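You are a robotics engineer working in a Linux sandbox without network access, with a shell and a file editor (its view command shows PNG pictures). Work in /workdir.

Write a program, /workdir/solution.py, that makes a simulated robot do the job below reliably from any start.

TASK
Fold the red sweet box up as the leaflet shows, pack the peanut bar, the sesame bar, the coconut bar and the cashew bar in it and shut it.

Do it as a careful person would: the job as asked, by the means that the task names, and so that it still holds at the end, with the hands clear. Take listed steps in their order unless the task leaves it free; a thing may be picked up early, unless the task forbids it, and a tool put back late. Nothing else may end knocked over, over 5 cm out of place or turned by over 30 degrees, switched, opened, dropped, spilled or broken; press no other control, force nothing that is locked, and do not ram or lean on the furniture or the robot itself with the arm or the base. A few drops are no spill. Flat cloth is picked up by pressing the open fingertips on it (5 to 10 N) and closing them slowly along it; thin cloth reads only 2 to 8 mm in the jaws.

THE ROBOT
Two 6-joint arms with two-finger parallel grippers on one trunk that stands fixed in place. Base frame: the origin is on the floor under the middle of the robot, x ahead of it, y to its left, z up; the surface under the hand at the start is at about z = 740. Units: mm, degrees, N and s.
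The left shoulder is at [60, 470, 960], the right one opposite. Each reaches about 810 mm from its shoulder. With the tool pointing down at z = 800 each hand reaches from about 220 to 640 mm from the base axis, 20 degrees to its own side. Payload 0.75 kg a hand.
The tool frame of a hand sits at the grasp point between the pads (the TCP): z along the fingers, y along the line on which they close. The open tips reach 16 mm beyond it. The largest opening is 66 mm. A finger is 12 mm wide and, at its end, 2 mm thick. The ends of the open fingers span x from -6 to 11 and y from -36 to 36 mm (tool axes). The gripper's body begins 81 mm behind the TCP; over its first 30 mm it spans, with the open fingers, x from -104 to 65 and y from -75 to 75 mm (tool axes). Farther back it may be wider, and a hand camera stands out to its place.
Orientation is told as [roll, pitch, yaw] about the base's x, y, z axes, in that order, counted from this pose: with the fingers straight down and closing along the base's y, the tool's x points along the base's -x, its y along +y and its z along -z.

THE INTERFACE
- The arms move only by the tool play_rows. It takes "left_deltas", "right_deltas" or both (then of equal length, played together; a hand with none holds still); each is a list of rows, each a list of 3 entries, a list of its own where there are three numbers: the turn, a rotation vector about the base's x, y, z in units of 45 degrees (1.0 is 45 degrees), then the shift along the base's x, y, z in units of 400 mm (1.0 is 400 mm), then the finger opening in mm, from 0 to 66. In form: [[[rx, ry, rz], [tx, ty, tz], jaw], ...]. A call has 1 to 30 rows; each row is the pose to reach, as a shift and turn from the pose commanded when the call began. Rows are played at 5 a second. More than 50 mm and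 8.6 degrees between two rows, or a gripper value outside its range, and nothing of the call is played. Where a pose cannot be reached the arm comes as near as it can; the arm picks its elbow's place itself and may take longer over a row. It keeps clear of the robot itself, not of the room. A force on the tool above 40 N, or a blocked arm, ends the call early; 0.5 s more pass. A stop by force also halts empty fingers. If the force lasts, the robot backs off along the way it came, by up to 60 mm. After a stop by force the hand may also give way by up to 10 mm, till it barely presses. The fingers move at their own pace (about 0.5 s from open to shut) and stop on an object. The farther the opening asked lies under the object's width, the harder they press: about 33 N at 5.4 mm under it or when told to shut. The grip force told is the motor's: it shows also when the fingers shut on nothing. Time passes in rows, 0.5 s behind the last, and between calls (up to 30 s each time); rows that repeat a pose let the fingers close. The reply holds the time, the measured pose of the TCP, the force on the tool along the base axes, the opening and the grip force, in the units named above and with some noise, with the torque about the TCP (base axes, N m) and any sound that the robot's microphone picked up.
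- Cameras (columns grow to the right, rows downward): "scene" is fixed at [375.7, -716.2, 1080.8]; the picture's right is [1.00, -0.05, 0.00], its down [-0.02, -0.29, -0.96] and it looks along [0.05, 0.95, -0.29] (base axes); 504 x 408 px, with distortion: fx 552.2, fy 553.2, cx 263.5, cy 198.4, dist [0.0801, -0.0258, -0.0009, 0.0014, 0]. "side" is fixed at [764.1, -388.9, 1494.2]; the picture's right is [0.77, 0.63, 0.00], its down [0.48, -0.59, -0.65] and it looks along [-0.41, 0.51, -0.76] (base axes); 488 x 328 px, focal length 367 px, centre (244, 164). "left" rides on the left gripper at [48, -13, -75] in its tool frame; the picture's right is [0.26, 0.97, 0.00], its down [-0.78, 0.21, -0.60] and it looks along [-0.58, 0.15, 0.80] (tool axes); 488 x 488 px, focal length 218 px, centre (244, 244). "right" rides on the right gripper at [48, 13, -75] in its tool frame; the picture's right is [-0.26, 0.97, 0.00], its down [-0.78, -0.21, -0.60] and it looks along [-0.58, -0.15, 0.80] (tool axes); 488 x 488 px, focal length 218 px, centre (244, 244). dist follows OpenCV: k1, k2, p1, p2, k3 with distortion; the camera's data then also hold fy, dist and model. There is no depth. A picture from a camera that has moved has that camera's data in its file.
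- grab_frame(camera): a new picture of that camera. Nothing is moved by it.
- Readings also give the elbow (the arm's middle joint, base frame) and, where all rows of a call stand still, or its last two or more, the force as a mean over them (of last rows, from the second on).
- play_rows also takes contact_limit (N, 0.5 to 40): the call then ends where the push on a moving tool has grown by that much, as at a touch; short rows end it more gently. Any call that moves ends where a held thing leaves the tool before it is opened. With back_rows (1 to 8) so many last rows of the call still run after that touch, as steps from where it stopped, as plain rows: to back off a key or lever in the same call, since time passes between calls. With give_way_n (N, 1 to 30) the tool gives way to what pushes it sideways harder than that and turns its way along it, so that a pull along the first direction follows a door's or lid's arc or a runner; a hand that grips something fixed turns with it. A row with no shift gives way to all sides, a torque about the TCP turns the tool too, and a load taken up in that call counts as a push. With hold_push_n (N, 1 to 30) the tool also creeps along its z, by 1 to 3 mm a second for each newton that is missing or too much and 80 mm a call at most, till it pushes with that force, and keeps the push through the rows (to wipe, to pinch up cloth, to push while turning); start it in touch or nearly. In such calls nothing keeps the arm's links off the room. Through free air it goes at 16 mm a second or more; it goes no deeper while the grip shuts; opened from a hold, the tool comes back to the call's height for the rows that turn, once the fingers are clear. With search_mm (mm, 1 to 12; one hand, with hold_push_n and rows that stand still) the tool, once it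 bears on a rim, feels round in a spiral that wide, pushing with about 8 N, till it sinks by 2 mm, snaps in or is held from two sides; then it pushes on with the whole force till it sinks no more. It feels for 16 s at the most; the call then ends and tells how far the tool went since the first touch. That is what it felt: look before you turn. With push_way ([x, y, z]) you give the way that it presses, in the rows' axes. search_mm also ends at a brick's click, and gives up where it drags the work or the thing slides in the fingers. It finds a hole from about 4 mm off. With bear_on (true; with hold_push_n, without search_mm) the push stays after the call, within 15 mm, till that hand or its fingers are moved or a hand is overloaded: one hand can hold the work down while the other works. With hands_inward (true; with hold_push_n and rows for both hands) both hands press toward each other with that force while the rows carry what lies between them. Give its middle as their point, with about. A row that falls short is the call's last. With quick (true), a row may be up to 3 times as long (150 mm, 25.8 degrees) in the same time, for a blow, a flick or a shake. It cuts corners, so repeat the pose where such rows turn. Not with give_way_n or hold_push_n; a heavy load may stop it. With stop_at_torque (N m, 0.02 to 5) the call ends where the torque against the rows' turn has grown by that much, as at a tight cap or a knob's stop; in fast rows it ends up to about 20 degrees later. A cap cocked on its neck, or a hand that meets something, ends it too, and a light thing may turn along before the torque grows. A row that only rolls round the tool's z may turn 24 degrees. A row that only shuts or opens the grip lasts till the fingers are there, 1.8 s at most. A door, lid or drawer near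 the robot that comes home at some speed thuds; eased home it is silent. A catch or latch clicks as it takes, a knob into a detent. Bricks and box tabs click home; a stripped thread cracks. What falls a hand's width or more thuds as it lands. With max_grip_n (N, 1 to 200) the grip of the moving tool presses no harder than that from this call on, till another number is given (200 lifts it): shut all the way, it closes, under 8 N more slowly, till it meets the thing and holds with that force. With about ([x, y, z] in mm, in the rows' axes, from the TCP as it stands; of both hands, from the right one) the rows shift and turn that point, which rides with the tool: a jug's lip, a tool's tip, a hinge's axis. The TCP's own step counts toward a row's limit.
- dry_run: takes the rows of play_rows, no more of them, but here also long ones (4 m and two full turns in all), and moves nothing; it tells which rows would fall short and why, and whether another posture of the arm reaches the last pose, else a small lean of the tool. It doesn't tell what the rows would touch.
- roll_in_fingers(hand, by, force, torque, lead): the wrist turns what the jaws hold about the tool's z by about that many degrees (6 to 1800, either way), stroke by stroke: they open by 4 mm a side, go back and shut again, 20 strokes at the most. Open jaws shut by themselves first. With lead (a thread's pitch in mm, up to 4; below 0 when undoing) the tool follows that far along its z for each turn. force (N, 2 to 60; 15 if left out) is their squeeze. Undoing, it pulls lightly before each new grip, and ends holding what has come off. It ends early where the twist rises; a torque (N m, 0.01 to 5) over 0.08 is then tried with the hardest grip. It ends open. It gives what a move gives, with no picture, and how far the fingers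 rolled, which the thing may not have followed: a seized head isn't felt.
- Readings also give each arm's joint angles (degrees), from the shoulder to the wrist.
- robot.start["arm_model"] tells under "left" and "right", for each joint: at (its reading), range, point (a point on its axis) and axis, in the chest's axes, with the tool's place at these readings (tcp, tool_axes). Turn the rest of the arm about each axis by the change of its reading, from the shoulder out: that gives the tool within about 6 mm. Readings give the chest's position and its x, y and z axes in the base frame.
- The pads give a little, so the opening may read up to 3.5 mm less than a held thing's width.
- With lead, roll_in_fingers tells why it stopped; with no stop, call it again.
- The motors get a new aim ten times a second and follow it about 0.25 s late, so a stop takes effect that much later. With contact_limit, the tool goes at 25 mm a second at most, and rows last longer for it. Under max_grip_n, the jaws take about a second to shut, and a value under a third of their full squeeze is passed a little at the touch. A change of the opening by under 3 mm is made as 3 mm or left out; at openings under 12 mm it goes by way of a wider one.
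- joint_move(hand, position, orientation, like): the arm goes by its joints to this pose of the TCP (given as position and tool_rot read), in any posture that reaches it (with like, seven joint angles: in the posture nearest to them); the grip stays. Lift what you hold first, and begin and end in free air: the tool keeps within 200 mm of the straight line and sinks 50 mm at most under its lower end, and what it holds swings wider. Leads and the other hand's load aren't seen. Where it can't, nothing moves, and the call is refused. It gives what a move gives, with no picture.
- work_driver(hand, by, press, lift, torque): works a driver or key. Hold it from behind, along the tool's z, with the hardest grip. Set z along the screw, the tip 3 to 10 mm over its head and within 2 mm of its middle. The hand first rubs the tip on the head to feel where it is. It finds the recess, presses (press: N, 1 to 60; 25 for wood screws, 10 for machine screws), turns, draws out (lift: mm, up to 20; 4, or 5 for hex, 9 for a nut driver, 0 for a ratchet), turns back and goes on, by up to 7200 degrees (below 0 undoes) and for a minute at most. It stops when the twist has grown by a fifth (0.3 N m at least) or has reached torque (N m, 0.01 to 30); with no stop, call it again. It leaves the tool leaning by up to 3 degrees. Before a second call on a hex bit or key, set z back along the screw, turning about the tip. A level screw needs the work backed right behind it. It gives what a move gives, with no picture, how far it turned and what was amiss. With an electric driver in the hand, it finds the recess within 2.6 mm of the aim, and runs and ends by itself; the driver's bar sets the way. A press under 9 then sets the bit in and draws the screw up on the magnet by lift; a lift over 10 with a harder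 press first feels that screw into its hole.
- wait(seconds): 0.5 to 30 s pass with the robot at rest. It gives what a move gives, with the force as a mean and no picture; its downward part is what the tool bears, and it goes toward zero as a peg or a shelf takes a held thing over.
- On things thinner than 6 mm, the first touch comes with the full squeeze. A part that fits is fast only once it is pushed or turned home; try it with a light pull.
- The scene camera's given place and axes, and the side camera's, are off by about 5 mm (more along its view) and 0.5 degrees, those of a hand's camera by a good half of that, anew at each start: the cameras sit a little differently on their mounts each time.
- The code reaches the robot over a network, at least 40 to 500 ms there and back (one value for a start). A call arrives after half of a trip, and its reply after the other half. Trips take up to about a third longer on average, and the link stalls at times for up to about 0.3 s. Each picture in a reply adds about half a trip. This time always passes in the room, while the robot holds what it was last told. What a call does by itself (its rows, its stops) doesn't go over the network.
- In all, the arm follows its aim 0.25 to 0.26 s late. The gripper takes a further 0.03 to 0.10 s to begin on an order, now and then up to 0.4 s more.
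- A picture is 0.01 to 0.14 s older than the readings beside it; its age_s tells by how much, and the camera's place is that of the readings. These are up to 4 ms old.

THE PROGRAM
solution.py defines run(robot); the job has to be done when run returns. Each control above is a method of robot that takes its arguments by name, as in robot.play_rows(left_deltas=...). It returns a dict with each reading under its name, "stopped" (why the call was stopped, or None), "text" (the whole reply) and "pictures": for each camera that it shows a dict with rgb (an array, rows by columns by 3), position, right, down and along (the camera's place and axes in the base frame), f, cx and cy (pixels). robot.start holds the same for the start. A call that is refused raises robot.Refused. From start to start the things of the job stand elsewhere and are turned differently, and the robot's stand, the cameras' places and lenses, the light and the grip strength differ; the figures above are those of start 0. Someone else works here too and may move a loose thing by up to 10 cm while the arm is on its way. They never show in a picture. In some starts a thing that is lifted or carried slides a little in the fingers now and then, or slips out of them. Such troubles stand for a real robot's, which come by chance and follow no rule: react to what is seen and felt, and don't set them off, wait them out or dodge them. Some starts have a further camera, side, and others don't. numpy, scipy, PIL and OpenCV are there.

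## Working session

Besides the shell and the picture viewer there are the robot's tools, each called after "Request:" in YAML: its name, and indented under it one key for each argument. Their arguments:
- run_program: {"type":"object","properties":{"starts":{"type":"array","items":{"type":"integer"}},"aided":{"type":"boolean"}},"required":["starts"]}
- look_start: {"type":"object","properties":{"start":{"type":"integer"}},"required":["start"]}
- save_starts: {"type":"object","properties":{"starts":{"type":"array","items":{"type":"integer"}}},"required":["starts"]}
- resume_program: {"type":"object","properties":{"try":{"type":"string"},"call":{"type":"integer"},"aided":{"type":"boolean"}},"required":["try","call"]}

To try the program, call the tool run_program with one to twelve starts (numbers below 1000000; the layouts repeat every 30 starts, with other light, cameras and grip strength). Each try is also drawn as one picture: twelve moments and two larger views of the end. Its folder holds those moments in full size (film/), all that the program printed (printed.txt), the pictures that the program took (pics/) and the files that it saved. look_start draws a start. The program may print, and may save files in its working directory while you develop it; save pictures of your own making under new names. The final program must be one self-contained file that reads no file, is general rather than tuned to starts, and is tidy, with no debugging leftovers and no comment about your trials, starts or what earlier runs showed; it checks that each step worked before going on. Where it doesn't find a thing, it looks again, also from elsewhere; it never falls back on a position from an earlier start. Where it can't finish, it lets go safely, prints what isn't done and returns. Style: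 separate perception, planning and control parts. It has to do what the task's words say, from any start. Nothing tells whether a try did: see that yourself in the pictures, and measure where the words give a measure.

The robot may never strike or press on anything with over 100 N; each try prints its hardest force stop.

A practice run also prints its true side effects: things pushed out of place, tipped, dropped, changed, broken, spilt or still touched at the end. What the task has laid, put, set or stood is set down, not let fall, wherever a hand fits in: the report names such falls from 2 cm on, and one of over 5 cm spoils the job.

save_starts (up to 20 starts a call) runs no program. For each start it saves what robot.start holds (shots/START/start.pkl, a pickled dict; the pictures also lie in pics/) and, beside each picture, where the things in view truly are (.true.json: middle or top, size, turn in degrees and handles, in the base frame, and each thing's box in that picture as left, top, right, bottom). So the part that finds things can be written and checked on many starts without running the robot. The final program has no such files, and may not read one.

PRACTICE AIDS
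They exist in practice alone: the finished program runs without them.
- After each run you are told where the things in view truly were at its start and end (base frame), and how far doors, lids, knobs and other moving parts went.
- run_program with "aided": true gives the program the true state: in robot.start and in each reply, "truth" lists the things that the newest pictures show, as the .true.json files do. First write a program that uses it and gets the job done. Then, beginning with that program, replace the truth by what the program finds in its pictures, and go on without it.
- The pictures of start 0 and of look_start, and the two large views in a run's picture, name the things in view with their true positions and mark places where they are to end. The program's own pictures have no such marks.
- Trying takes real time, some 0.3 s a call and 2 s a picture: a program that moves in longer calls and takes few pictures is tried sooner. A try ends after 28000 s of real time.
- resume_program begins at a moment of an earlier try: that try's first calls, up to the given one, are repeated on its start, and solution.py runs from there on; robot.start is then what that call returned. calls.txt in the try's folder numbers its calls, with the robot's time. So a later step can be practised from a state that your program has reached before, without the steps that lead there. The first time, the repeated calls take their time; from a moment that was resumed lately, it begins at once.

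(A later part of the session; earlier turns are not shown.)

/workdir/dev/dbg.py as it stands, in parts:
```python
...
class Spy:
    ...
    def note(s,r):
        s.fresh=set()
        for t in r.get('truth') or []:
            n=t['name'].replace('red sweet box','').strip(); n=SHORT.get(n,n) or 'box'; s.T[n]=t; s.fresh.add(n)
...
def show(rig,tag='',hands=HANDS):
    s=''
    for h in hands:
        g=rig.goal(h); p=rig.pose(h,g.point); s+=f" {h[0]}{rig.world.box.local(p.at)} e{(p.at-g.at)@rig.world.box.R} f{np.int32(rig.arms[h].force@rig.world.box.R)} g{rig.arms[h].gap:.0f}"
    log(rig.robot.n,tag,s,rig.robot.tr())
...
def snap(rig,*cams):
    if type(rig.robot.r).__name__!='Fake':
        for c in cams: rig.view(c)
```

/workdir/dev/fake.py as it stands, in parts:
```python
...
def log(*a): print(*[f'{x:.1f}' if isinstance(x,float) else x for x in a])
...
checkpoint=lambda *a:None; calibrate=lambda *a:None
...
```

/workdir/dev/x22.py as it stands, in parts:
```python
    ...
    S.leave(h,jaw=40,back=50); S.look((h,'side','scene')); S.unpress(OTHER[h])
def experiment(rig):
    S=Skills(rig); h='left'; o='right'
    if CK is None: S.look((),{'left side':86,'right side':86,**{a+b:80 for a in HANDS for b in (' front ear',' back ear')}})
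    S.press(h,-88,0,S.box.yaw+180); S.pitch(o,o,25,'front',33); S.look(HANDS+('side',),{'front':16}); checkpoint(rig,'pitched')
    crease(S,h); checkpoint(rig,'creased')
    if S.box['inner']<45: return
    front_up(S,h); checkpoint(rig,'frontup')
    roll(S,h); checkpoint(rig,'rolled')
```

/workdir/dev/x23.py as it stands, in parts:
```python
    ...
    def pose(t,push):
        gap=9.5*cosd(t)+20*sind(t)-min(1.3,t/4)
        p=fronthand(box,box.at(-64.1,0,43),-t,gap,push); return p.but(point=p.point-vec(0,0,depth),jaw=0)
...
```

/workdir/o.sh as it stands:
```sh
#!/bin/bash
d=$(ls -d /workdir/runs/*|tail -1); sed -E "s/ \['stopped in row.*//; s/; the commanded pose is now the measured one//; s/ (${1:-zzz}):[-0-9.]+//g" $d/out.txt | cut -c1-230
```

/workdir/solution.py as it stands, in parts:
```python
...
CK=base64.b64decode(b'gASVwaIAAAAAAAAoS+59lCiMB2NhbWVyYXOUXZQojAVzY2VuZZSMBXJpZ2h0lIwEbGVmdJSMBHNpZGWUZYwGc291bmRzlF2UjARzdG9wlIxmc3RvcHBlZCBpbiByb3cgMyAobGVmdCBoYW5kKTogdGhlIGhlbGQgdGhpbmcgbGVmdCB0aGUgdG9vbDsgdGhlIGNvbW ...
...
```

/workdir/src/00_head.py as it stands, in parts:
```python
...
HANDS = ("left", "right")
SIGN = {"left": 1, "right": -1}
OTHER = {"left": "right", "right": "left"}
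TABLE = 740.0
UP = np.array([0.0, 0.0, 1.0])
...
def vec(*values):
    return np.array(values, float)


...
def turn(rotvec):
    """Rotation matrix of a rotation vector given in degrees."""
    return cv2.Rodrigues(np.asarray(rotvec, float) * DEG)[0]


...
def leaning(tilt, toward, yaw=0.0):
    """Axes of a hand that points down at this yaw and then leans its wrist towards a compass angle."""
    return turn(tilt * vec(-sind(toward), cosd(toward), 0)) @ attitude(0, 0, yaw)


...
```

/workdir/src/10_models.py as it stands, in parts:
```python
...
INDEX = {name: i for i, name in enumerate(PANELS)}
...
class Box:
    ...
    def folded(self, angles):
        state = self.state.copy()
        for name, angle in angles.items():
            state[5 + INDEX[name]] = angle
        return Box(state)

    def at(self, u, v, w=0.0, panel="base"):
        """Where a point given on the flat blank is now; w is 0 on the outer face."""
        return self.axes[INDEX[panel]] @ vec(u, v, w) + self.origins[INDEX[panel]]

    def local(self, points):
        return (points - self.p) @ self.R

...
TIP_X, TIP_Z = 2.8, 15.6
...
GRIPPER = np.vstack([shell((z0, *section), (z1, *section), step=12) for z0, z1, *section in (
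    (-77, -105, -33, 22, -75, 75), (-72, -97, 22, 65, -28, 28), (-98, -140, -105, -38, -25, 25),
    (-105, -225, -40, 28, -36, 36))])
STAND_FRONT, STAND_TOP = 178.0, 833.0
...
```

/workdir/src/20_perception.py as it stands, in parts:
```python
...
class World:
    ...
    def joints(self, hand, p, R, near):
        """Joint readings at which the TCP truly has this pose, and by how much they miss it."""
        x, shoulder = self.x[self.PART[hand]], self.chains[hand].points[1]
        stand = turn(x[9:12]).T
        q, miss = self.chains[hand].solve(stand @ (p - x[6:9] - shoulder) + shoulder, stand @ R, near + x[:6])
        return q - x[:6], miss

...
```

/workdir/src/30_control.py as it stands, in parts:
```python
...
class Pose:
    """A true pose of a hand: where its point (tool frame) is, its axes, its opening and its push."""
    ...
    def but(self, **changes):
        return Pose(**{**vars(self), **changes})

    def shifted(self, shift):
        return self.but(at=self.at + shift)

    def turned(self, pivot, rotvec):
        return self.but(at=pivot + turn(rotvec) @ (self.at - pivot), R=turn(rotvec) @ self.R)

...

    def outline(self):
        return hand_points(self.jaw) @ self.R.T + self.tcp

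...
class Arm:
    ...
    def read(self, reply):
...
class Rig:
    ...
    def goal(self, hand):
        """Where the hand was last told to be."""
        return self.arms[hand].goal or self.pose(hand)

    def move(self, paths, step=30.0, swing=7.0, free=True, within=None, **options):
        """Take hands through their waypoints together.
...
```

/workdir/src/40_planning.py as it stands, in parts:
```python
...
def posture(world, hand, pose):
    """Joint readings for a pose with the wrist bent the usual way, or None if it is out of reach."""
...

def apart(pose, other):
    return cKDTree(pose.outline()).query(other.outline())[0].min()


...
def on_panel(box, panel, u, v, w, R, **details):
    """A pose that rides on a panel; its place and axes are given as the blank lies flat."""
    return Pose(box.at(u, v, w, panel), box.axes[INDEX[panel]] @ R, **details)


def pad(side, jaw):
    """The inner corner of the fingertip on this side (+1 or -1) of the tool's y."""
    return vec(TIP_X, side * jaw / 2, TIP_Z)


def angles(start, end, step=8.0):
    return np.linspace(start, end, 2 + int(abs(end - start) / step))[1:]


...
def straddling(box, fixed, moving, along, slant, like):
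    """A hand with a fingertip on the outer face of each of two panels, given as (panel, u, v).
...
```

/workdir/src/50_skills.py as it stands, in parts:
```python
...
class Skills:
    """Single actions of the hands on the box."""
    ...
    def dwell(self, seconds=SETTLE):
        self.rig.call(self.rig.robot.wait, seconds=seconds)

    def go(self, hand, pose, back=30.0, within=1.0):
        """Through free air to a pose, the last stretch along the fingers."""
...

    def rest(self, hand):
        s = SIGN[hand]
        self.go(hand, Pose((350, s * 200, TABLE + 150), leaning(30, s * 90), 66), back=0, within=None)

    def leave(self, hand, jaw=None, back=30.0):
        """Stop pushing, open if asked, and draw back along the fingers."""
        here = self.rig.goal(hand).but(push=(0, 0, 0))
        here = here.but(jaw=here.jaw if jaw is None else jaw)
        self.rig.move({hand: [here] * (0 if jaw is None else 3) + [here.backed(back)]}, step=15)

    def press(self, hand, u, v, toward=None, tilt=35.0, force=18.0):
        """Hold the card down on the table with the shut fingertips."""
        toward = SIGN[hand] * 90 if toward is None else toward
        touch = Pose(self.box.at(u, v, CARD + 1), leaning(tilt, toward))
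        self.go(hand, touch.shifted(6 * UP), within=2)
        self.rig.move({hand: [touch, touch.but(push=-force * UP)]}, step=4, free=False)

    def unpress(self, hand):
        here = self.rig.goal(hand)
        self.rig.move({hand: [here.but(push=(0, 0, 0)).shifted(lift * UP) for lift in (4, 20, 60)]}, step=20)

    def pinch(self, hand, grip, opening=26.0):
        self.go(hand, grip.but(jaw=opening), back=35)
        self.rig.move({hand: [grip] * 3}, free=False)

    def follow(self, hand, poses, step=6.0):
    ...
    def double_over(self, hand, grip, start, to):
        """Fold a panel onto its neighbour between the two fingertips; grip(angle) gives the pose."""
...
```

Request:
resume_program:
  try: "034_start2"
  call: 238
  aided: true

```text
start 2: the program ran to its end; ended at 584 s after 29 calls; force stops 1, the hardest at 40 N; side effects: sweet box front is still touched; sweet box roll is still touched; sweet box inner is still touched; picture: runs/038_start2/film.png
truly, at the start (base frame, mm): red sweet box middle [380.0, -21.0, 741.0], turned -91.0 degrees; peanut bar middle [338.0, 253.0, 748.0], turned -105.0 degrees; red sweet box inside top [381.0, -21.0, 743.0], turned -91.0 degrees; sesame bar middle [489.0, 209.0, 748.0], turned 85.0 degrees; coconut bar middle [281.0, -263.0, 748.0], turned 62.0 degrees; cashew bar middle [376.0, -287.0, 748.0], turned 52.0 degrees; red sweet box right side middle [377.0, -144.0, 741.0], turned to 0.0 degrees (shut 90.0, open 0.0); red sweet box right back ear middle [459.0, -145.0, 741.0], turned to 0.0 degrees (shut 90.0, open 0.0); red sweet box right front ear middle [292.0, -141.0, 741.0], turned to -0.0 degrees (shut 90.0, open 0.0); red sweet box back wall middle [463.0,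 -24.0, 741.0], turned to -0.0 degrees (shut 90.0, open 0.0); red sweet box right lid wing middle [541.0, -138.0, 741.0], turned to 0.0 degrees (shut 90.0, open 0.0); red sweet box front wall middle [296.0, -19.0, 741.0], turned to -0.0 degrees (shut 90.0, open 0.0); red sweet box wall top middle [273.0, -19.0, 741.0], turned to -0.0 degrees (shut 90.0, open 0.0); red sweet box inner wall middle [249.0, -18.0, 741.0], turned to 0.0 degrees (shut 90.0, open 0.0); red sweet box lid middle [541.0, -26.0, 741.0], turned to -0.0 degrees (shut 90.0, open 0.0); red sweet box left front ear middle [298.0, 103.0, 741.0], turned to -0.0 degrees (shut 90.0, open 0.0)
truly, at the end (base frame, mm): red sweet box middle [392.0, 48.0, 742.0], turned -172.0 degrees; peanut bar middle [338.0, 253.0, 748.0], turned -105.0 degrees; red sweet box inside top [392.0, 46.0, 743.0], turned -172.0 degrees; sesame bar middle [494.0, 212.0, 748.0], turned 89.0 degrees; coconut bar middle [281.0, -263.0, 748.0], turned 62.0 degrees; cashew bar middle [376.0, -287.0, 748.0], turned 52.0 degrees; red sweet box wall top middle [383.0, 107.0, 783.0], turned to 84.6 degrees (shut 90.0, open 0.0); red sweet box inner wall middle [383.0, 104.0, 763.0], turned to 96.0 degrees (shut 90.0, open 0.0); red sweet box front wall middle [383.0, 110.0, 762.0], turned to 89.4 degrees (shut 90.0, open 0.0); red sweet box right front ear middle [308.0, 96.0, 763.0], turned to 89.5 degrees (shut 90.0, open 0.0); red sweet box right side middle [291.0, 33.0, 762.0], turned to 88.7 degrees (shut 90.0, open 0.0); red sweet box left side middle [492.0, 63.0, 762.0], turned to 88.7 degrees (shut 90.0, open 0.0); red sweet box right back ear middle [322.0, -26.0, 763.0], turned to 79.7 degrees (shut 90.0, open 0.0); red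 sweet box left back ear middle [479.0, -4.0, 763.0], turned to 79.0 degrees (shut 90.0, open 0.0); red sweet box back wall middle [404.0, -34.0, 742.0], turned to -0.0 degrees (shut 90.0, open 0.0); red sweet box lid middle [415.0, -112.0, 742.0], turned to 0.0 degrees (shut 90.0, open 0.0)
truly, parts that move: red sweet box right side turns from 90 (shut) to 0 (open) degrees: 0 at the start, 0 to 88.7 on the way, 88.7 at the end; red sweet box right back ear turns from 90 (shut) to 0 (open) degrees: 0 at the start, 0 to 79.7 on the way, 79.7 at the end; red sweet box right front ear turns from 90 (shut) to 0 (open) degrees: -0 at the start, -0 to 90 on the way, 89.5 at the end; red sweet box back wall turns from 90 (shut) to 0 (open) degrees: -0 at the start, -0.1 to -0 on the way, -0 at the end; red sweet box right lid wing turns from 90 (shut) to 0 (open) degrees: 0 at the start, 0 to 0.1 on the way, 0.1 at the end; red sweet box front wall turns from 90 (shut) to 0 (open) degrees: -0 at the start, -0 to 90.7 on the way, 89.4 at the end; red sweet box wall top turns from 90 (shut) to 0 (open) degrees: -0 at the start, -0 to 84.6 on the way, 84.6 at the end; red sweet box inner wall turns from 90 (shut) to 0 (open) degrees: 0 at the start, 0 to 123.7 on the way, 96 at the end
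```

```bash
cd /workdir && ./o.sh 'lbe|rbe|lfe|rfe' | sed -E 's/ r\[2[^g]*g66//'
```

```text
242 look ('right', 'side') 224 [389.7  47.2 -81. ] front:90.6 top:59.4 inner:119.9 ls:87.4 rs:87.4 box[391  47 741] y-81
243 free  l[-64.7   2.5  24.7] e[-0.7  0.3 -1.2] f[-4 -3 18] g8 r[48.3  2.5 56.8] e[ 1.7  0.1 -7.2] f[-2  2 -3] g0 front:90.6 top:59.5 inner:119.8 ls:87.4 rs:87.4 box[391  47 741] y-81
u -59.7
250 over  l[-64.7   2.6  24.6] e[-0.7  0.4 -1.3] f[-3 -2 18] g8 r[-58.9 -86.9  56.1] e[-0.7 -1.9  0.6] f[0 0 0] g0 front:90.6 top:59.9 inner:119.5 ls:87.5 rs:87.5 box[391  47 742] y-81
253 F5  l[-64.8   3.1  24.5] e[-0.9  0.8 -1.4] f[-2 -1 17] g8 r[-57.5 -85.6  49.4] e[ 0.7 -0.6  1.9] f[ 0  0 12] g0 front:90.6 top:60.4 inner:119.0 ls:87.6 rs:87.6 box[391  47 742] y-81
256 F10  l[-64.8   3.   24.4] e[-0.9  0.8 -1.5] f[-2 -1 18] g8 r[-57.8 -85.2  49.1] e[ 0.4 -0.2  1.6] f[ 5 -1 18] g0 front:90.6 top:61.0 inner:118.4 ls:87.6 rs:87.6 box[391  48 742] y-81
259 F15  l[-64.9   3.1  24.3] e[-1.   0.9 -1.6] f[-2 -1 17] g8 r[-57.8 -85.   48.9] e[ 0.4 -0.   1.4] f[ 9 -5 22] g0 front:90.4 top:62.6 inner:117.0 ls:87.6 rs:87.6 box[391  48 742] y-82
262 F20  l[-65.2   3.3  23.4] e[-1.3  1.1 -2.6] f[ 0 -1 16] g8 r[-57.8 -85.   48.2] e[ 0.4 -0.   0.7] f[13 -7 27] g0 front:90.1 top:68.1 inner:111.9 ls:87.9 rs:87.9 box[391  48 742] y-82
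  !call 263 stopped None ['heard: click, click']
265 F25  l[-65.3   3.7  21.8] e[-1.4  1.5 -4.1] f[ 2  2 15] g9 r[-57.5 -84.8  46.7] e[ 0.7  0.2 -0.8] f[ 8 -3 33] g0 front:89.6 top:82.9 inner:97.7 ls:88.6 rs:88.6 box[392  48 742] y-82
  !call 266 stopped stopped in row 2 (right hand): the force on the tool passed its limit at 40 N (the readings are from after the stop)
Traceback (most recent call last):
  File "solution.py", line 1211, in run
    try: experiment(rig)
         ~~~~~~~~~~^^^^^
  File "solution.py", line 1205, in experiment
    S.follow(o,[p.but(push=-F*UP)]); S.dwell(2); snap(rig,'side'); show(rig,f'F{F}')
    ~~~~~~~~^^^^^^^^^^^^^^^^^^^^^^^
  File "solution.py", line 936, in follow
    raise Trouble(f"the {hand} hand was stopped: {self.rig.stop}")
<run_path>.Trouble: the right hand was stopped: stopped in row 2 (right hand): the force on the tool passed its limit at 40 N (the readings are from after the stop)
```

```bash
cd /workdir && python3 - <<'E'
s=open('dev/x22.py').read()
a=s.index('def experiment(')
open('dev/x27.py','w').write(s[:a]+'''def click(S,h):
    rig=S.rig; o=OTHER[h]; box=S.box
    g=rig.goal(h); g=g.but(at=rig.pose(h,g.point).at,jaw=0,push=-8*UP)
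    S.follow(h,[g]); S.unpress(o)
    u=box.local(rig.pose(h).at)[0]
    p=Pose(box.at(u+1.5,-85,47.5),box.R@leaning(35,-65,90))
    S.go(o,p.shifted(8*UP),back=20); rig.sounds=[]
    for F,t in ((12,0),(17,3),(22,5),(26,5),(29,5)):
        rig.move({o:[p.but(push=-F*UP)],h:[g.turned(box.at(-60,0,30),box.R[:,1]*t)]},free=False); S.dwell(2); snap(rig,'side'); show(rig,f'F{F}')
        if rig.sounds: break
    S.unpress(o); S.rest(o); S.leave(h,jaw=30,back=50); S.look((h,o,'side'),{'front':90,'top':85,'inner':95})
def pitch_back(S):
    rig=S.rig; box=S.box; S.rest('left')
    S.press('right',88,40,box.yaw,tilt=38)
    grip=on_panel(box,'right side',-20,-122,1.5,leaning(90,-90)); pivot,axis=box.pivots[INDEX['back']],-box.hinges[INDEX['back']]
    grip=grip.turned(grip.at,-axis*28); S.pinch('left',grip)
    poses=[grip.turned(pivot,axis*a).but(push=UP*3*a/42) for a in np.linspace(0,42,7)]
    S.follow('left',poses); snap(rig,'side'); S.note('tipped'); S.dwell(); S.unpress('right'); S.follow('left',poses[::-1]); S.leave('left',jaw=30,back=40)
    S.look(HANDS+('side',),{'back':21})
def back_up(S):
    rig=S.rig; h='right'; S.rest(h); S.press('left',10,0,S.box.yaw+180,tilt=30,force=20)
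    box=S.box; k0=box['back']; U=box.R[:,0]
    def grip(k,**kw): return on_panel(box.folded({'back':k}),'flap',230,0,1.5,leaning(90,0,90),**kw)
    R=grip(34).R; side=-np.sign(R[2,1])
    def under(k,depth,jaw=44): return Pose(box.folded({'back':k}).at(251.2,0,0,'flap')+depth*R[:,2],R,jaw,pad(side,jaw))
    a=under(k0,14).shifted(-10*UP)
    S.go(h,a,back=40); S.follow(h,[under(k0+3,17),under(34,21)],step=8); snap(rig,'side',h); S.note('lifted')
    S.follow(h,[under(34,21,j) for j in (30,18,8)]+[grip(34)]*3); S.note('pinched')
    S.follow(h,[grip(k) for k in angles(34,88)],step=15); S.dwell(); snap(rig,'side'); S.note('held')
    S.follow(h,[grip(k) for k in angles(88,54)],step=15); S.leave(h,jaw=30,back=40); S.look((h,'side'),{'back':52})
def wing(S,side,to=118):
    rig=S.rig; h='right'; s=SIGN[side]; n=side+' wing'; box=S.box
    R=leaning(90,s*10,s*10)@turn((0,0,FLIP[side]))
    def grip(a): return on_panel(box.folded({n:a}),n,190,s*120,1.5,R)
    S.pinch(h,grip(0)); S.follow(h,[grip(a) for a in angles(0,to)]); S.dwell(); snap(rig,'side'); S.note('held')
    S.follow(h,[grip(a) for a in angles(to,to*.6)]); S.leave(h,jaw=20,back=45); S.look((h,'side'),{n:69})
def wing_v(S,side,to=143,r=21):
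    rig=S.rig; h='right'; s=SIGN[side]; n=side+' wing'; box=S.box
    def grip(a):
        B=box.folded({n:a}); return straddling(B,('lid',185,s*(97.1-r)),(n,185,s*(97.1+r)),-B.axes[INDEX['lid']][:,0],SLANT,LIKE[side]*B.axes[INDEX['lid']][:,2])
    S.double_over(h,grip,box[n],to); S.leave(h,jaw=50,back=45); S.look((h,'side'),{n:85})
def flap(S,to=108):
    rig=S.rig; h='right'; box=S.box; k0=box['back']
    def grip(a): return on_panel(box.folded({'back':k0-16*min(1,a/to),'flap':a}),'flap',231,-30,1.5,leaning(90,0,90))
    S.pinch(h,grip(0)); S.follow(h,[grip(a) for a in angles(0,to)],step=10); S.dwell(); snap(rig,'side'); S.note('held')
    S.follow(h,[grip(a) for a in angles(to,to*.58)],step=10); S.leave(h,jaw=26,back=40); S.look((h,'side'),{'flap':62,'back':43})
FLIP={'left':180,'right':0}; LIKE={'left':1,'right':1}; SLANT=25
def experiment(rig):
    S=Skills(rig); h='left'; o='right'
    if CK is None: S.look((),{'left side':88,'right side':88,'front':90,'top':85,'inner':95,**{a+b:85 for a in HANDS for b in (' front ear',' back ear')}})
    else: click(S,h); checkpoint(rig,'locked')
    pitch_back(S); checkpoint(rig,'pitched'); back_up(S); checkpoint(rig,'back')
    for side in HANDS: log(side); wing(S,side); wing_v(S,side)
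    checkpoint(rig,'wings'); flap(S); checkpoint(rig,'flap')
''')
E
python3 dev/fake.py dev/x27.py 390 47 -81
```

```text
   ? call 4  left {'q4': 14}
   ? call 5  left {'q4': 14}
   ? call 6  left {'q4': 14}
  - tipped l[ 65  51  54  -5  87 -14] r[36 51 76 50 44  1]
   ? call 9  left {'q4': 14}
   ? call 10  left {'q4': 14}
  - lifted l[45 41 93 42 25 10] r[ 21  31 103  71  58 -35]
  - pinched l[45 41 93 42 25 10] r[ 19  33 104  72  58 -39]
  - held l[45 41 93 42 25 10] r[52 47 41  1 89 43]
left
   ? call 21  right {'limit': -1}
   ? call 22  right {'limit': -1}
   ? call 23  right {'limit': -6}Traceback (most recent call last):
  File "/workdir/dev/fake.py", line 27, in <module>
    exec(open(sys.argv[1]).read()); t=time.time(); experiment(rig); print('calls',rig.robot.n,'rows',F.rows,'cpu %.0f'%(time.time()-t))
                                                   ~~~~~~~~~~^^^^^
  File "<string>", line 125, in experiment
  File "<string>", line 107, in wing
  File "/workdir/src/50_skills.py", line 58, in follow
    if self.rig.move({hand: poses}, step=step, swing=5, free=False):
       ~~~~~~~~~~~~~^^^^^^^^^^^^^^^^^^^^^^^^^^^^^^^^^^^^^^^^^^^^^^^
  File "/workdir/src/30_control.py", line 123, in move
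    done = self._play(self._interpolate(paths, step, swing), free, options)
  File "<string>", line 77, in _checked_play
  File "/workdir/src/30_control.py", line 181, in _play
    commands[hand], wanted[hand] = self._commands(hand, poses, free)
                                   ~~~~~~~~~~~~~~^^^^^^^^^^^^^^^^^^^
  File "/workdir/src/30_control.py", line 155, in _commands
    raise Trouble(f"the {hand} hand cannot reach {np.round(pose.at)}")
Trouble: the right hand cannot reach [500. -60. 856.]
```

```bash
cd /workdir && python3 - <<'E'
s=open('src/30_control.py').read()
s=s.replace('''    def outline(self):''','''    def flipped(self):
        """The same place of the fingers with the hand turned half round."""
        return self.but(R=self.R @ np.diag([-1, -1, 1]), point=self.point * vec(-1, -1, 1) + vec(2 * TIP_X, 0, 0))

    def outline(self):''')
open('src/30_control.py','w').write(s)
s=open('src/40_planning.py').read()
s=s.replace('''def apart(''','''def ease(world, hand, poses, others):
    """The least margin, in degrees or mm, that the joints and the gripper's body have along these poses."""
    q, least, (low, high) = posture(world, hand, poses[0]), np.inf, world.chains[hand].limits
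    for pose in poses:
        if q is None:
            return -np.inf
        q, miss = world.joints(hand, pose.tcp, pose.R, q)
        body = GRIPPER @ pose.R.T + pose.tcp
        least = min(least, (q - low).min() - 20 * miss, (high - q).min(), body[:, 2].min() - TABLE,
                    np.maximum(body[:, 0] - STAND_FRONT, body[:, 2] - STAND_TOP).min(),
                    others.query(body, distance_upper_bound=60)[0].min())
    return least


def apart(''')
open('src/40_planning.py','w').write(s)
s=open('src/50_skills.py').read()
s=s.replace('''    def rest(self''','''    def handy(self, hand, grip, *span):
        """grip(value) gives poses over a span of values; returns it with the hand the easier way round."""
        other = self.rig.goal(OTHER[hand])
        others = cKDTree(other.outline() + 1000 * UP * (not other.push.any()))
        return max(grip, lambda *values, **details: grip(*values, **details).flipped(),
                   key=lambda g: ease(self.world, hand, [g(a) for a in np.linspace(*span, 7)], others))

    def rest(self''')
open('src/50_skills.py','w').write(s)
s=open('dev/x27.py').read()
s=s.replace("R=leaning(90,s*10,s*10)@turn((0,0,FLIP[side]))","R=leaning(90,s*10,s*10+90)")
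s=s.replace("    S.pinch(h,grip(0)); S.follow(h,[grip(a) for a in angles(0,to)]); S.dwell(); snap(rig,'side'); S.note('held')\n    S.follow(h,[grip(a) for a in angles(to,to*.6)]); S.leave(h,jaw=20","    grip=S.handy(h,grip,0,to); S.pinch(h,grip(0)); S.follow(h,[grip(a) for a in angles(0,to)]); S.dwell(); snap(rig,'side'); S.note('held')\n    S.follow(h,[grip(a) for a in angles(to,to*.6)]); S.leave(h,jaw=20")
s=s.replace("S.double_over(h,grip,box[n],to)","S.double_over(h,S.handy(h,grip,box[n],to),box[n],to)")
open('dev/x27.py','w').write(s)
E
python3 dev/fake.py dev/x27.py 390 47 -81
```

```text
   ? call 4  left {'q4': 14}
   ? call 5  left {'q4': 14}
   ? call 6  left {'q4': 14}
  - tipped l[ 65  51  54  -5  87 -14] r[36 51 76 50 44  1]
   ? call 9  left {'q4': 14}
   ? call 10  left {'q4': 14}
  - lifted l[45 41 93 42 25 10] r[ 21  31 103  71  58 -35]
  - pinched l[45 41 93 42 25 10] r[ 19  33 104  72  58 -39]
  - held l[45 41 93 42 25 10] r[52 47 41  1 89 43]
left
   ? call 21  right {'limit': -2}
   ? call 22  right {'limit': -2}
   ? call 23  right {'limit': -3}
  - held l[45 41 93 42 25 10] r[  35   42   67   28   55 -103]
   ? call 28  right {'limit': 0}
  - at 99 l[45 41 93 42 25 10] r[  25   64   40   56   87 -139]
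   ? call 29  right {'limit': -5}
  - at 129 l[45 41 93 42 25 10] r[  26   68   29   51   93 -147]
   ? call 30  right {'limit': -6}Traceback (most recent call last):
  File "/workdir/dev/fake.py", line 27, in <module>
    exec(open(sys.argv[1]).read()); t=time.time(); experiment(rig); print('calls',rig.robot.n,'rows',F.rows,'cpu %.0f'%(time.time()-t))
                                                   ~~~~~~~~~~^^^^^
  File "<string>", line 125, in experiment
  File "<string>", line 113, in wing_v
  File "/workdir/src/50_skills.py", line 130, in double_over
    self.follow(hand, [grip(b) for b in angles(a, min(to, a + 30))])
    ~~~~~~~~~~~^^^^^^^^^^^^^^^^^^^^^^^^^^^^^^^^^^^^^^^^^^^^^^^^^^^^^
  File "/workdir/src/50_skills.py", line 65, in follow
    if self.rig.move({hand: poses}, step=step, swing=5, free=False):
       ~~~~~~~~~~~~~^^^^^^^^^^^^^^^^^^^^^^^^^^^^^^^^^^^^^^^^^^^^^^^
  File "/workdir/src/30_control.py", line 127, in move
    done = self._play(self._interpolate(paths, step, swing), free, options)
  File "<string>", line 77, in _checked_play
  File "/workdir/src/30_control.py", line 185, in _play
    commands[hand], wanted[hand] = self._commands(hand, poses, free)
                                   ~~~~~~~~~~~~~~^^^^^^^^^^^^^^^^^^^
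  File "/workdir/src/30_control.py", line 159, in _commands
    raise Trouble(f"the {hand} hand cannot reach {np.round(pose.at)}")
Trouble: the right hand cannot reach [490. -66. 846.]
```

```bash
cd /workdir && ls && ls dev runs | head -120 && cat build.sh o.sh && wc -l src/*.py dev/dbg.py dev/x27.py
```

```text
__pycache__
build.sh
dev
mont.py
o.sh
pics
runs
shots
solution.py
src
start0
tmp
dev:
an1.py
an10.py
an11.py
an12.py
an13.py
an14.py
an15.py
an2.py
an3.py
an4.py
an5.py
an6.py
an7.py
an8.py
an9.py
base.py
dbg.py
e1.py
e2.py
e3.py
fake.py
kin.py
model.py
old_skills.py
ortho.py
plot.py
see.py
util.py
x1.py
x10.py
x11.py
x12.py
x13.py
x14.py
x15.py
x16.py
x17.py
x18.py
x19.py
x2.py
x20.py
x21.py
x22.py
x23.py
x24.py
x25.py
x26.py
x27.py
x3.py
x4.py
x5.py
x6.py
x7.py
x8.py
x9.py

runs:
003_start2
004_start2
005_start2
006_start2
006_start27
006_start3
007_start2
008_start2
009_start2
010_start2
011_start2
012_start2
013_start2
014_start2
015_start2
016_start2
017_start2
018_start2
019_start2
020_start2
021_start2
022_start2
023_start2
024_start2
025_start2
026_start2
027_start2
028_start2
029_start2
030_start2
031_start2
032_start2
033_start2
034_start2
035_start2
036_start2
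037_start2
038_start2
#!/bin/bash
# build.sh experiment.py [checkpoint]
cd /workdir
{ cat src/[0-8]*.py dev/dbg.py; if [ -n "$2" ]; then python3 -c "import base64;print('import base64\nCK=base64.b64decode(%r)'%base64.b64encode(open('$2','rb').read()))"; else echo "CK=None"; fi; cat $1; cat <<'F'
def run(robot):
    rig=restore(robot,CK) if CK else Rig(Spy(robot))
    try: experiment(rig)
    except Exception: log(traceback.format_exc())
F
} > solution.py; python3 -m py_compile solution.py
#!/bin/bash
d=$(ls -d /workdir/runs/*|tail -1); sed -E "s/ \['stopped in row.*//; s/; the commanded pose is now the measured one//; s/ (${1:-zzz}):[-0-9.]+//g" $d/out.txt | cut -c1-230
   72 src/00_head.py
  206 src/10_models.py
  278 src/20_perception.py
  223 src/30_control.py
  112 src/40_planning.py
  163 src/50_skills.py
   93 dev/dbg.py
  126 dev/x27.py
 1273 total
```

```bash
cd /workdir && cat src/00_head.py src/10_models.py
```

```text
"""Fold the red sweet box as the leaflet shows, pack the four bars in it and shut it.

Parts: models (box, hand, arm), perception, control, planning, the job.
Units: mm, degrees, N.  Box axes: u towards the lid, v to the left, w up.
"""
import cv2
import numpy as np
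from scipy.ndimage import map_coordinates
from scipy.spatial import cKDTree
from scipy.spatial.transform import Rotation

HANDS = ("left", "right")
SIGN = {"left": 1, "right": -1}
OTHER = {"left": "right", "right": "left"}
TABLE = 740.0
UP = np.array([0.0, 0.0, 1.0])
DOWNWARD = np.diag([-1.0, 1.0, -1.0])
DEG = np.pi / 180


class Trouble(Exception):
    """A step did not work and cannot be mended."""


def vec(*values):
    return np.array(values, float)


def unit(v):
    return np.asarray(v, float) / np.linalg.norm(v)


def turn(rotvec):
    """Rotation matrix of a rotation vector given in degrees."""
    return cv2.Rodrigues(np.asarray(rotvec, float) * DEG)[0]


def turn_of(R):
    """Rotation vector, in degrees, of a rotation matrix."""
    return Rotation.from_matrix(R).as_rotvec(degrees=True)


def attitude(roll, pitch, yaw):
    return turn((0, 0, yaw)) @ turn((0, pitch, 0)) @ turn((roll, 0, 0)) @ DOWNWARD


def leaning(tilt, toward, yaw=0.0):
    """Axes of a hand that points down at this yaw and then leans its wrist towards a compass angle."""
    return turn(tilt * vec(-sind(toward), cosd(toward), 0)) @ attitude(0, 0, yaw)


def squared_up(M):
    u, _, v = np.linalg.svd(np.asarray(M, float))
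    return u @ v


def skew(v):
    return np.array([[0, -v[2], v[1]], [v[2], 0, -v[0]], [-v[1], v[0], 0]])


def wrap(angle, period=360.0):
    return (angle + period / 2) % period - period / 2


def cosd(a):
    return np.cos(a * DEG)


def sind(a):
    return np.sin(a * DEG)


# ======================================================================== models

CARD = 3.0


def blank_panels():
    """name -> (parent, point on the crease, crease axis, outline), all as the blank lies flat."""
    def strip(u0, u1, v0, v1=None):
        return [(u0, -v0), (u1, -(v1 or v0)), (u1, v1 or v0), (u0, v0)]

    panels = {
        "base": (None, (0, 0), (1, 0), strip(-62.6, 62.6, 101.5)),
        "front": ("base", (-62.6, 0), (0, 1), strip(-103.7, -62.6, 101.5)),
        "top": ("front", (-103.7, 0), (0, 1), strip(-110.4, -103.7, 98.8)),
        "inner": ("top", (-110.4, 0), (0, 1), strip(-148.5, -110.4, 96, 98.8)),
        "back": ("base", (62.6, 0), (0, -1), strip(62.6, 103.4, 101.5)),
        "lid": ("back", (103.4, 0), (0, -1), strip(103.4, 218.9, 97.1)),
        "flap": ("lid", (218.9, 0), (0, -1), strip(218.9, 251.2, 93, 81)),
    }
    for hand, s in SIGN.items():
        def mirrored(*points):
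            return [(u, s * v) for u, v in points][::s]

        panels[hand + " side"] = ("base", (0, s * 101.5), (s, 0), mirrored(
            (-59.2, 101.5), (59.2, 101.5), (59.2, 142.7), (-59.2, 142.7)))
        panels[hand + " front ear"] = (hand + " side", (-59.2, 0), (0, 1), mirrored(
            (-112.4, 104), (-59.2, 104), (-59.2, 141.2), (-92, 141.2), (-112.4, 131)))
        panels[hand + " back ear"] = (hand + " side", (59.2, 0), (0, -1), mirrored(
            (59.2, 104), (107.6, 104), (107.6, 131), (88, 141.2), (59.2, 141.2)))
        panels[hand + " wing"] = ("lid", (0, s * 97.1), (s, 0), mirrored(
            (109.5, 97.1), (211, 97.1), (199, 130.2), (147, 130.2), (132, 123.5), (119, 112.5)))
    return panels


PANELS = blank_panels()
INDEX = {name: i for i, name in enumerate(PANELS)}
OUTLINES = [np.array(panel[3], float) for panel in PANELS.values()]


def carried_by():
    """[i, j] tells whether folding crease j moves panel i."""
    table = np.zeros((len(PANELS), len(PANELS)), bool)
    for name, i in INDEX.items():
        while name != "base":
            table[i, INDEX[name]] = True
            name = PANELS[name][0]
    return table


def rim_samples(step=4.0):
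    """Rows of (panel, u, v, du, dv) along all outlines."""
    rows = []
    for i, outline in enumerate(OUTLINES):
        for a, b in zip(outline, np.roll(outline, -1, 0)):
            n = max(1, int(np.linalg.norm(b - a) / step))
            rows += [(i, *(a + (b - a) * (k + 0.5) / n), *unit(b - a)) for k in range(n)]
    return np.array(rows)


def half_spaces(outline):
    edge = np.roll(outline, -1, 0) - outline
    sides = np.c_[edge[:, 1], -edge[:, 0], np.zeros(len(edge))] / np.linalg.norm(edge, axis=1)[:, None]
    return np.vstack([sides, UP, -UP]), np.r_[(sides[:, :2] * outline).sum(1), CARD, 0]


CARRIED_BY = carried_by()
RIM = rim_samples()
SOLIDS = [half_spaces(outline) for outline in OUTLINES]


class Box:
    """The box in one state: x, y, z, two tilts and yaw of its base, then the crease angles."""

    def __init__(self, state):
        self.state = np.array(state, float)
        self.p = self.state[:3]
        self.yaw = self.state[5]
        self.R = turn((*self.state[3:5], 0)) @ turn((0, 0, self.yaw))
        axes, origins, pivots, hinges = [], [], [], []
        for i, (parent, crease, axis, _) in enumerate(PANELS.values()):
            R, t = (axes[INDEX[parent]], origins[INDEX[parent]]) if parent else (self.R, self.p)
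            crease, axis = vec(*crease, CARD / 2), vec(*axis, 0)
            fold = turn(axis * (self.state[5 + i] if parent else 0))
            pivots.append(R @ crease + t)
            hinges.append(R @ axis)
            axes.append(R @ fold)
            origins.append(t + R @ (crease - fold @ crease))
        self.axes, self.origins = np.array(axes), np.array(origins)
        self.pivots, self.hinges = np.array(pivots), np.array(hinges)

    def __getitem__(self, name):
        return self.state[5 + INDEX[name]]

    def folded(self, angles):
        state = self.state.copy()
        for name, angle in angles.items():
            state[5 + INDEX[name]] = angle
        return Box(state)

    def at(self, u, v, w=0.0, panel="base"):
        """Where a point given on the flat blank is now; w is 0 on the outer face."""
        return self.axes[INDEX[panel]] @ vec(u, v, w) + self.origins[INDEX[panel]]

    def local(self, points):
        return (points - self.p) @ self.R

    def distances(self, points):
        """For each panel, roughly how near the nearest of these points comes to it."""
        return vec(*[((points - t) @ R @ normals.T - offsets).max(1).min()
                     for R, t, (normals, offsets) in zip(self.axes, self.origins, SOLIDS)])

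    def first_hit(self, eye, rays):
        """For rays eye + t * ray: the panel met first (or -1) and its t."""
        nearest, panel = np.full(len(rays), np.inf), np.full(len(rays), -1)
        for i, (normals, offsets) in enumerate(SOLIDS):
            slope = rays @ self.axes[i] @ normals.T
            slope[np.abs(slope) < 1e-9] = 1e-9
            t = (offsets - normals @ ((eye - self.origins[i]) @ self.axes[i])) / slope
            enter, leave = np.where(slope < 0, t, -np.inf).max(1), np.where(slope > 0, t, np.inf).min(1)
            hit = (enter < leave) & (enter > 0) & (enter < nearest)
            nearest[hit], panel[hit] = enter[hit], i
        return panel, nearest


TIP_X, TIP_Z = 2.8, 15.6
TIP = vec(TIP_X, 0, TIP_Z)


def shell(*sections, step=9.0):
    """Points on a solid given by its cross-sections (z, x from, x to, y from, y to)."""
    def spaced(a, b, length):
        return np.linspace(a, b, 2 + int(length / step))

    points = []
    for a, b in zip(sections, sections[1:]):
        for z, x0, x1, y0, y1 in spaced(a, b, abs(b[0] - a[0])):
            points += [(x, y, z) for x in spaced(x0, x1, x1 - x0) for y in spaced(y0, y1, y1 - y0)
                       if x in (x0, x1) or y in (y0, y1) or z in (sections[0][0], sections[-1][0])]
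    return np.array(points)


FINGER = shell((TIP_Z, -2.3, 7.9, 0, 2.4), (-25, -21, 19, 3.3, 19), (-48, -31, 28, 5, 25), (-81, -24, 20, 6, 27), step=5)
GRIPPER = np.vstack([shell((z0, *section), (z1, *section), step=12) for z0, z1, *section in (
    (-77, -105, -33, 22, -75, 75), (-72, -97, 22, 65, -28, 28), (-98, -140, -105, -38, -25, 25),
    (-105, -225, -40, 28, -36, 36))])
STAND_FRONT, STAND_TOP = 178.0, 833.0


def hand_points(jaw):
    """Points all over a hand with this opening, in its tool frame."""
    finger = FINGER + vec(0, jaw / 2, 0)
    return np.vstack([finger, finger * vec(1, -1, 1), GRIPPER])


def camera_mount(hand):
    """Nominal place and axes (right, down, along as columns) of a hand's camera in its tool frame."""
    s = SIGN[hand]
    axes = [[s * 0.2555, 0.9668, 0], [-0.7755, s * 0.205, -0.597], [-0.5773, s * 0.1523, 0.8022]]
    return vec(48.2, -s * 13.1, -74.4), squared_up(np.transpose(axes))


class Chain:
    """Kinematics of one arm by its readings, from the robot's own description."""

    def __init__(self, model, chest, chest_axes):
        used = [0, 1, 3, 4, 5, 6]
        R = squared_up(np.transpose(chest_axes))
        self.at = np.array(model["at"])[used]
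        self.limits = np.array(model["range"])[used].T
        self.points = np.array(model["point"])[used] @ R.T + chest
        self.axes = np.array([unit(R @ model["axis"][j]) for j in used])
        self.tcp = R @ model["tcp"] + chest
        self.tool = R @ squared_up(np.transpose(model["tool_axes"]))

    def frames(self, q):
        R, t, points, axes = np.eye(3), np.zeros(3), [], []
        for angle, point, axis in zip(q - self.at, self.points, self.axes):
            points.append(R @ point + t)
            axes.append(R @ axis)
            step = turn(axis * angle)
            t = t + R @ (point - step @ point)
            R = R @ step
        return R @ self.tcp + t, R @ self.tool, np.array(points), np.array(axes)

    def pose(self, q):
        return self.frames(q)[:2]

    def jacobian(self, q, point=None):
        """mm and degrees of a point riding on the tool, for each degree of each joint."""
        p, _, points, axes = self.frames(q)
        return np.vstack([np.cross(axes, (p if point is None else point) - points).T * DEG, axes.T])

    def solve(self, p, R, q):
        """Joint angles near q for this pose, and by how much they miss it."""
        weight = vec(1, 1, 1, 3, 3, 3)
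        for _ in range(40):
            p1, R1, points, axes = self.frames(q)
            miss = np.r_[p - p1, cv2.Rodrigues(R @ R1.T)[0].ravel() / DEG] * weight
            if np.abs(miss).max() < 0.02:
                break
            J = np.vstack([np.cross(axes, p1 - points).T * DEG, axes.T]) * weight[:, None]
            step = np.linalg.solve(J.T @ J + 0.003 * np.eye(6), J.T @ miss)
            q = np.clip(q + step * min(1, 18 / np.abs(step).max()), *self.limits)
        return q, np.linalg.norm(miss)
```

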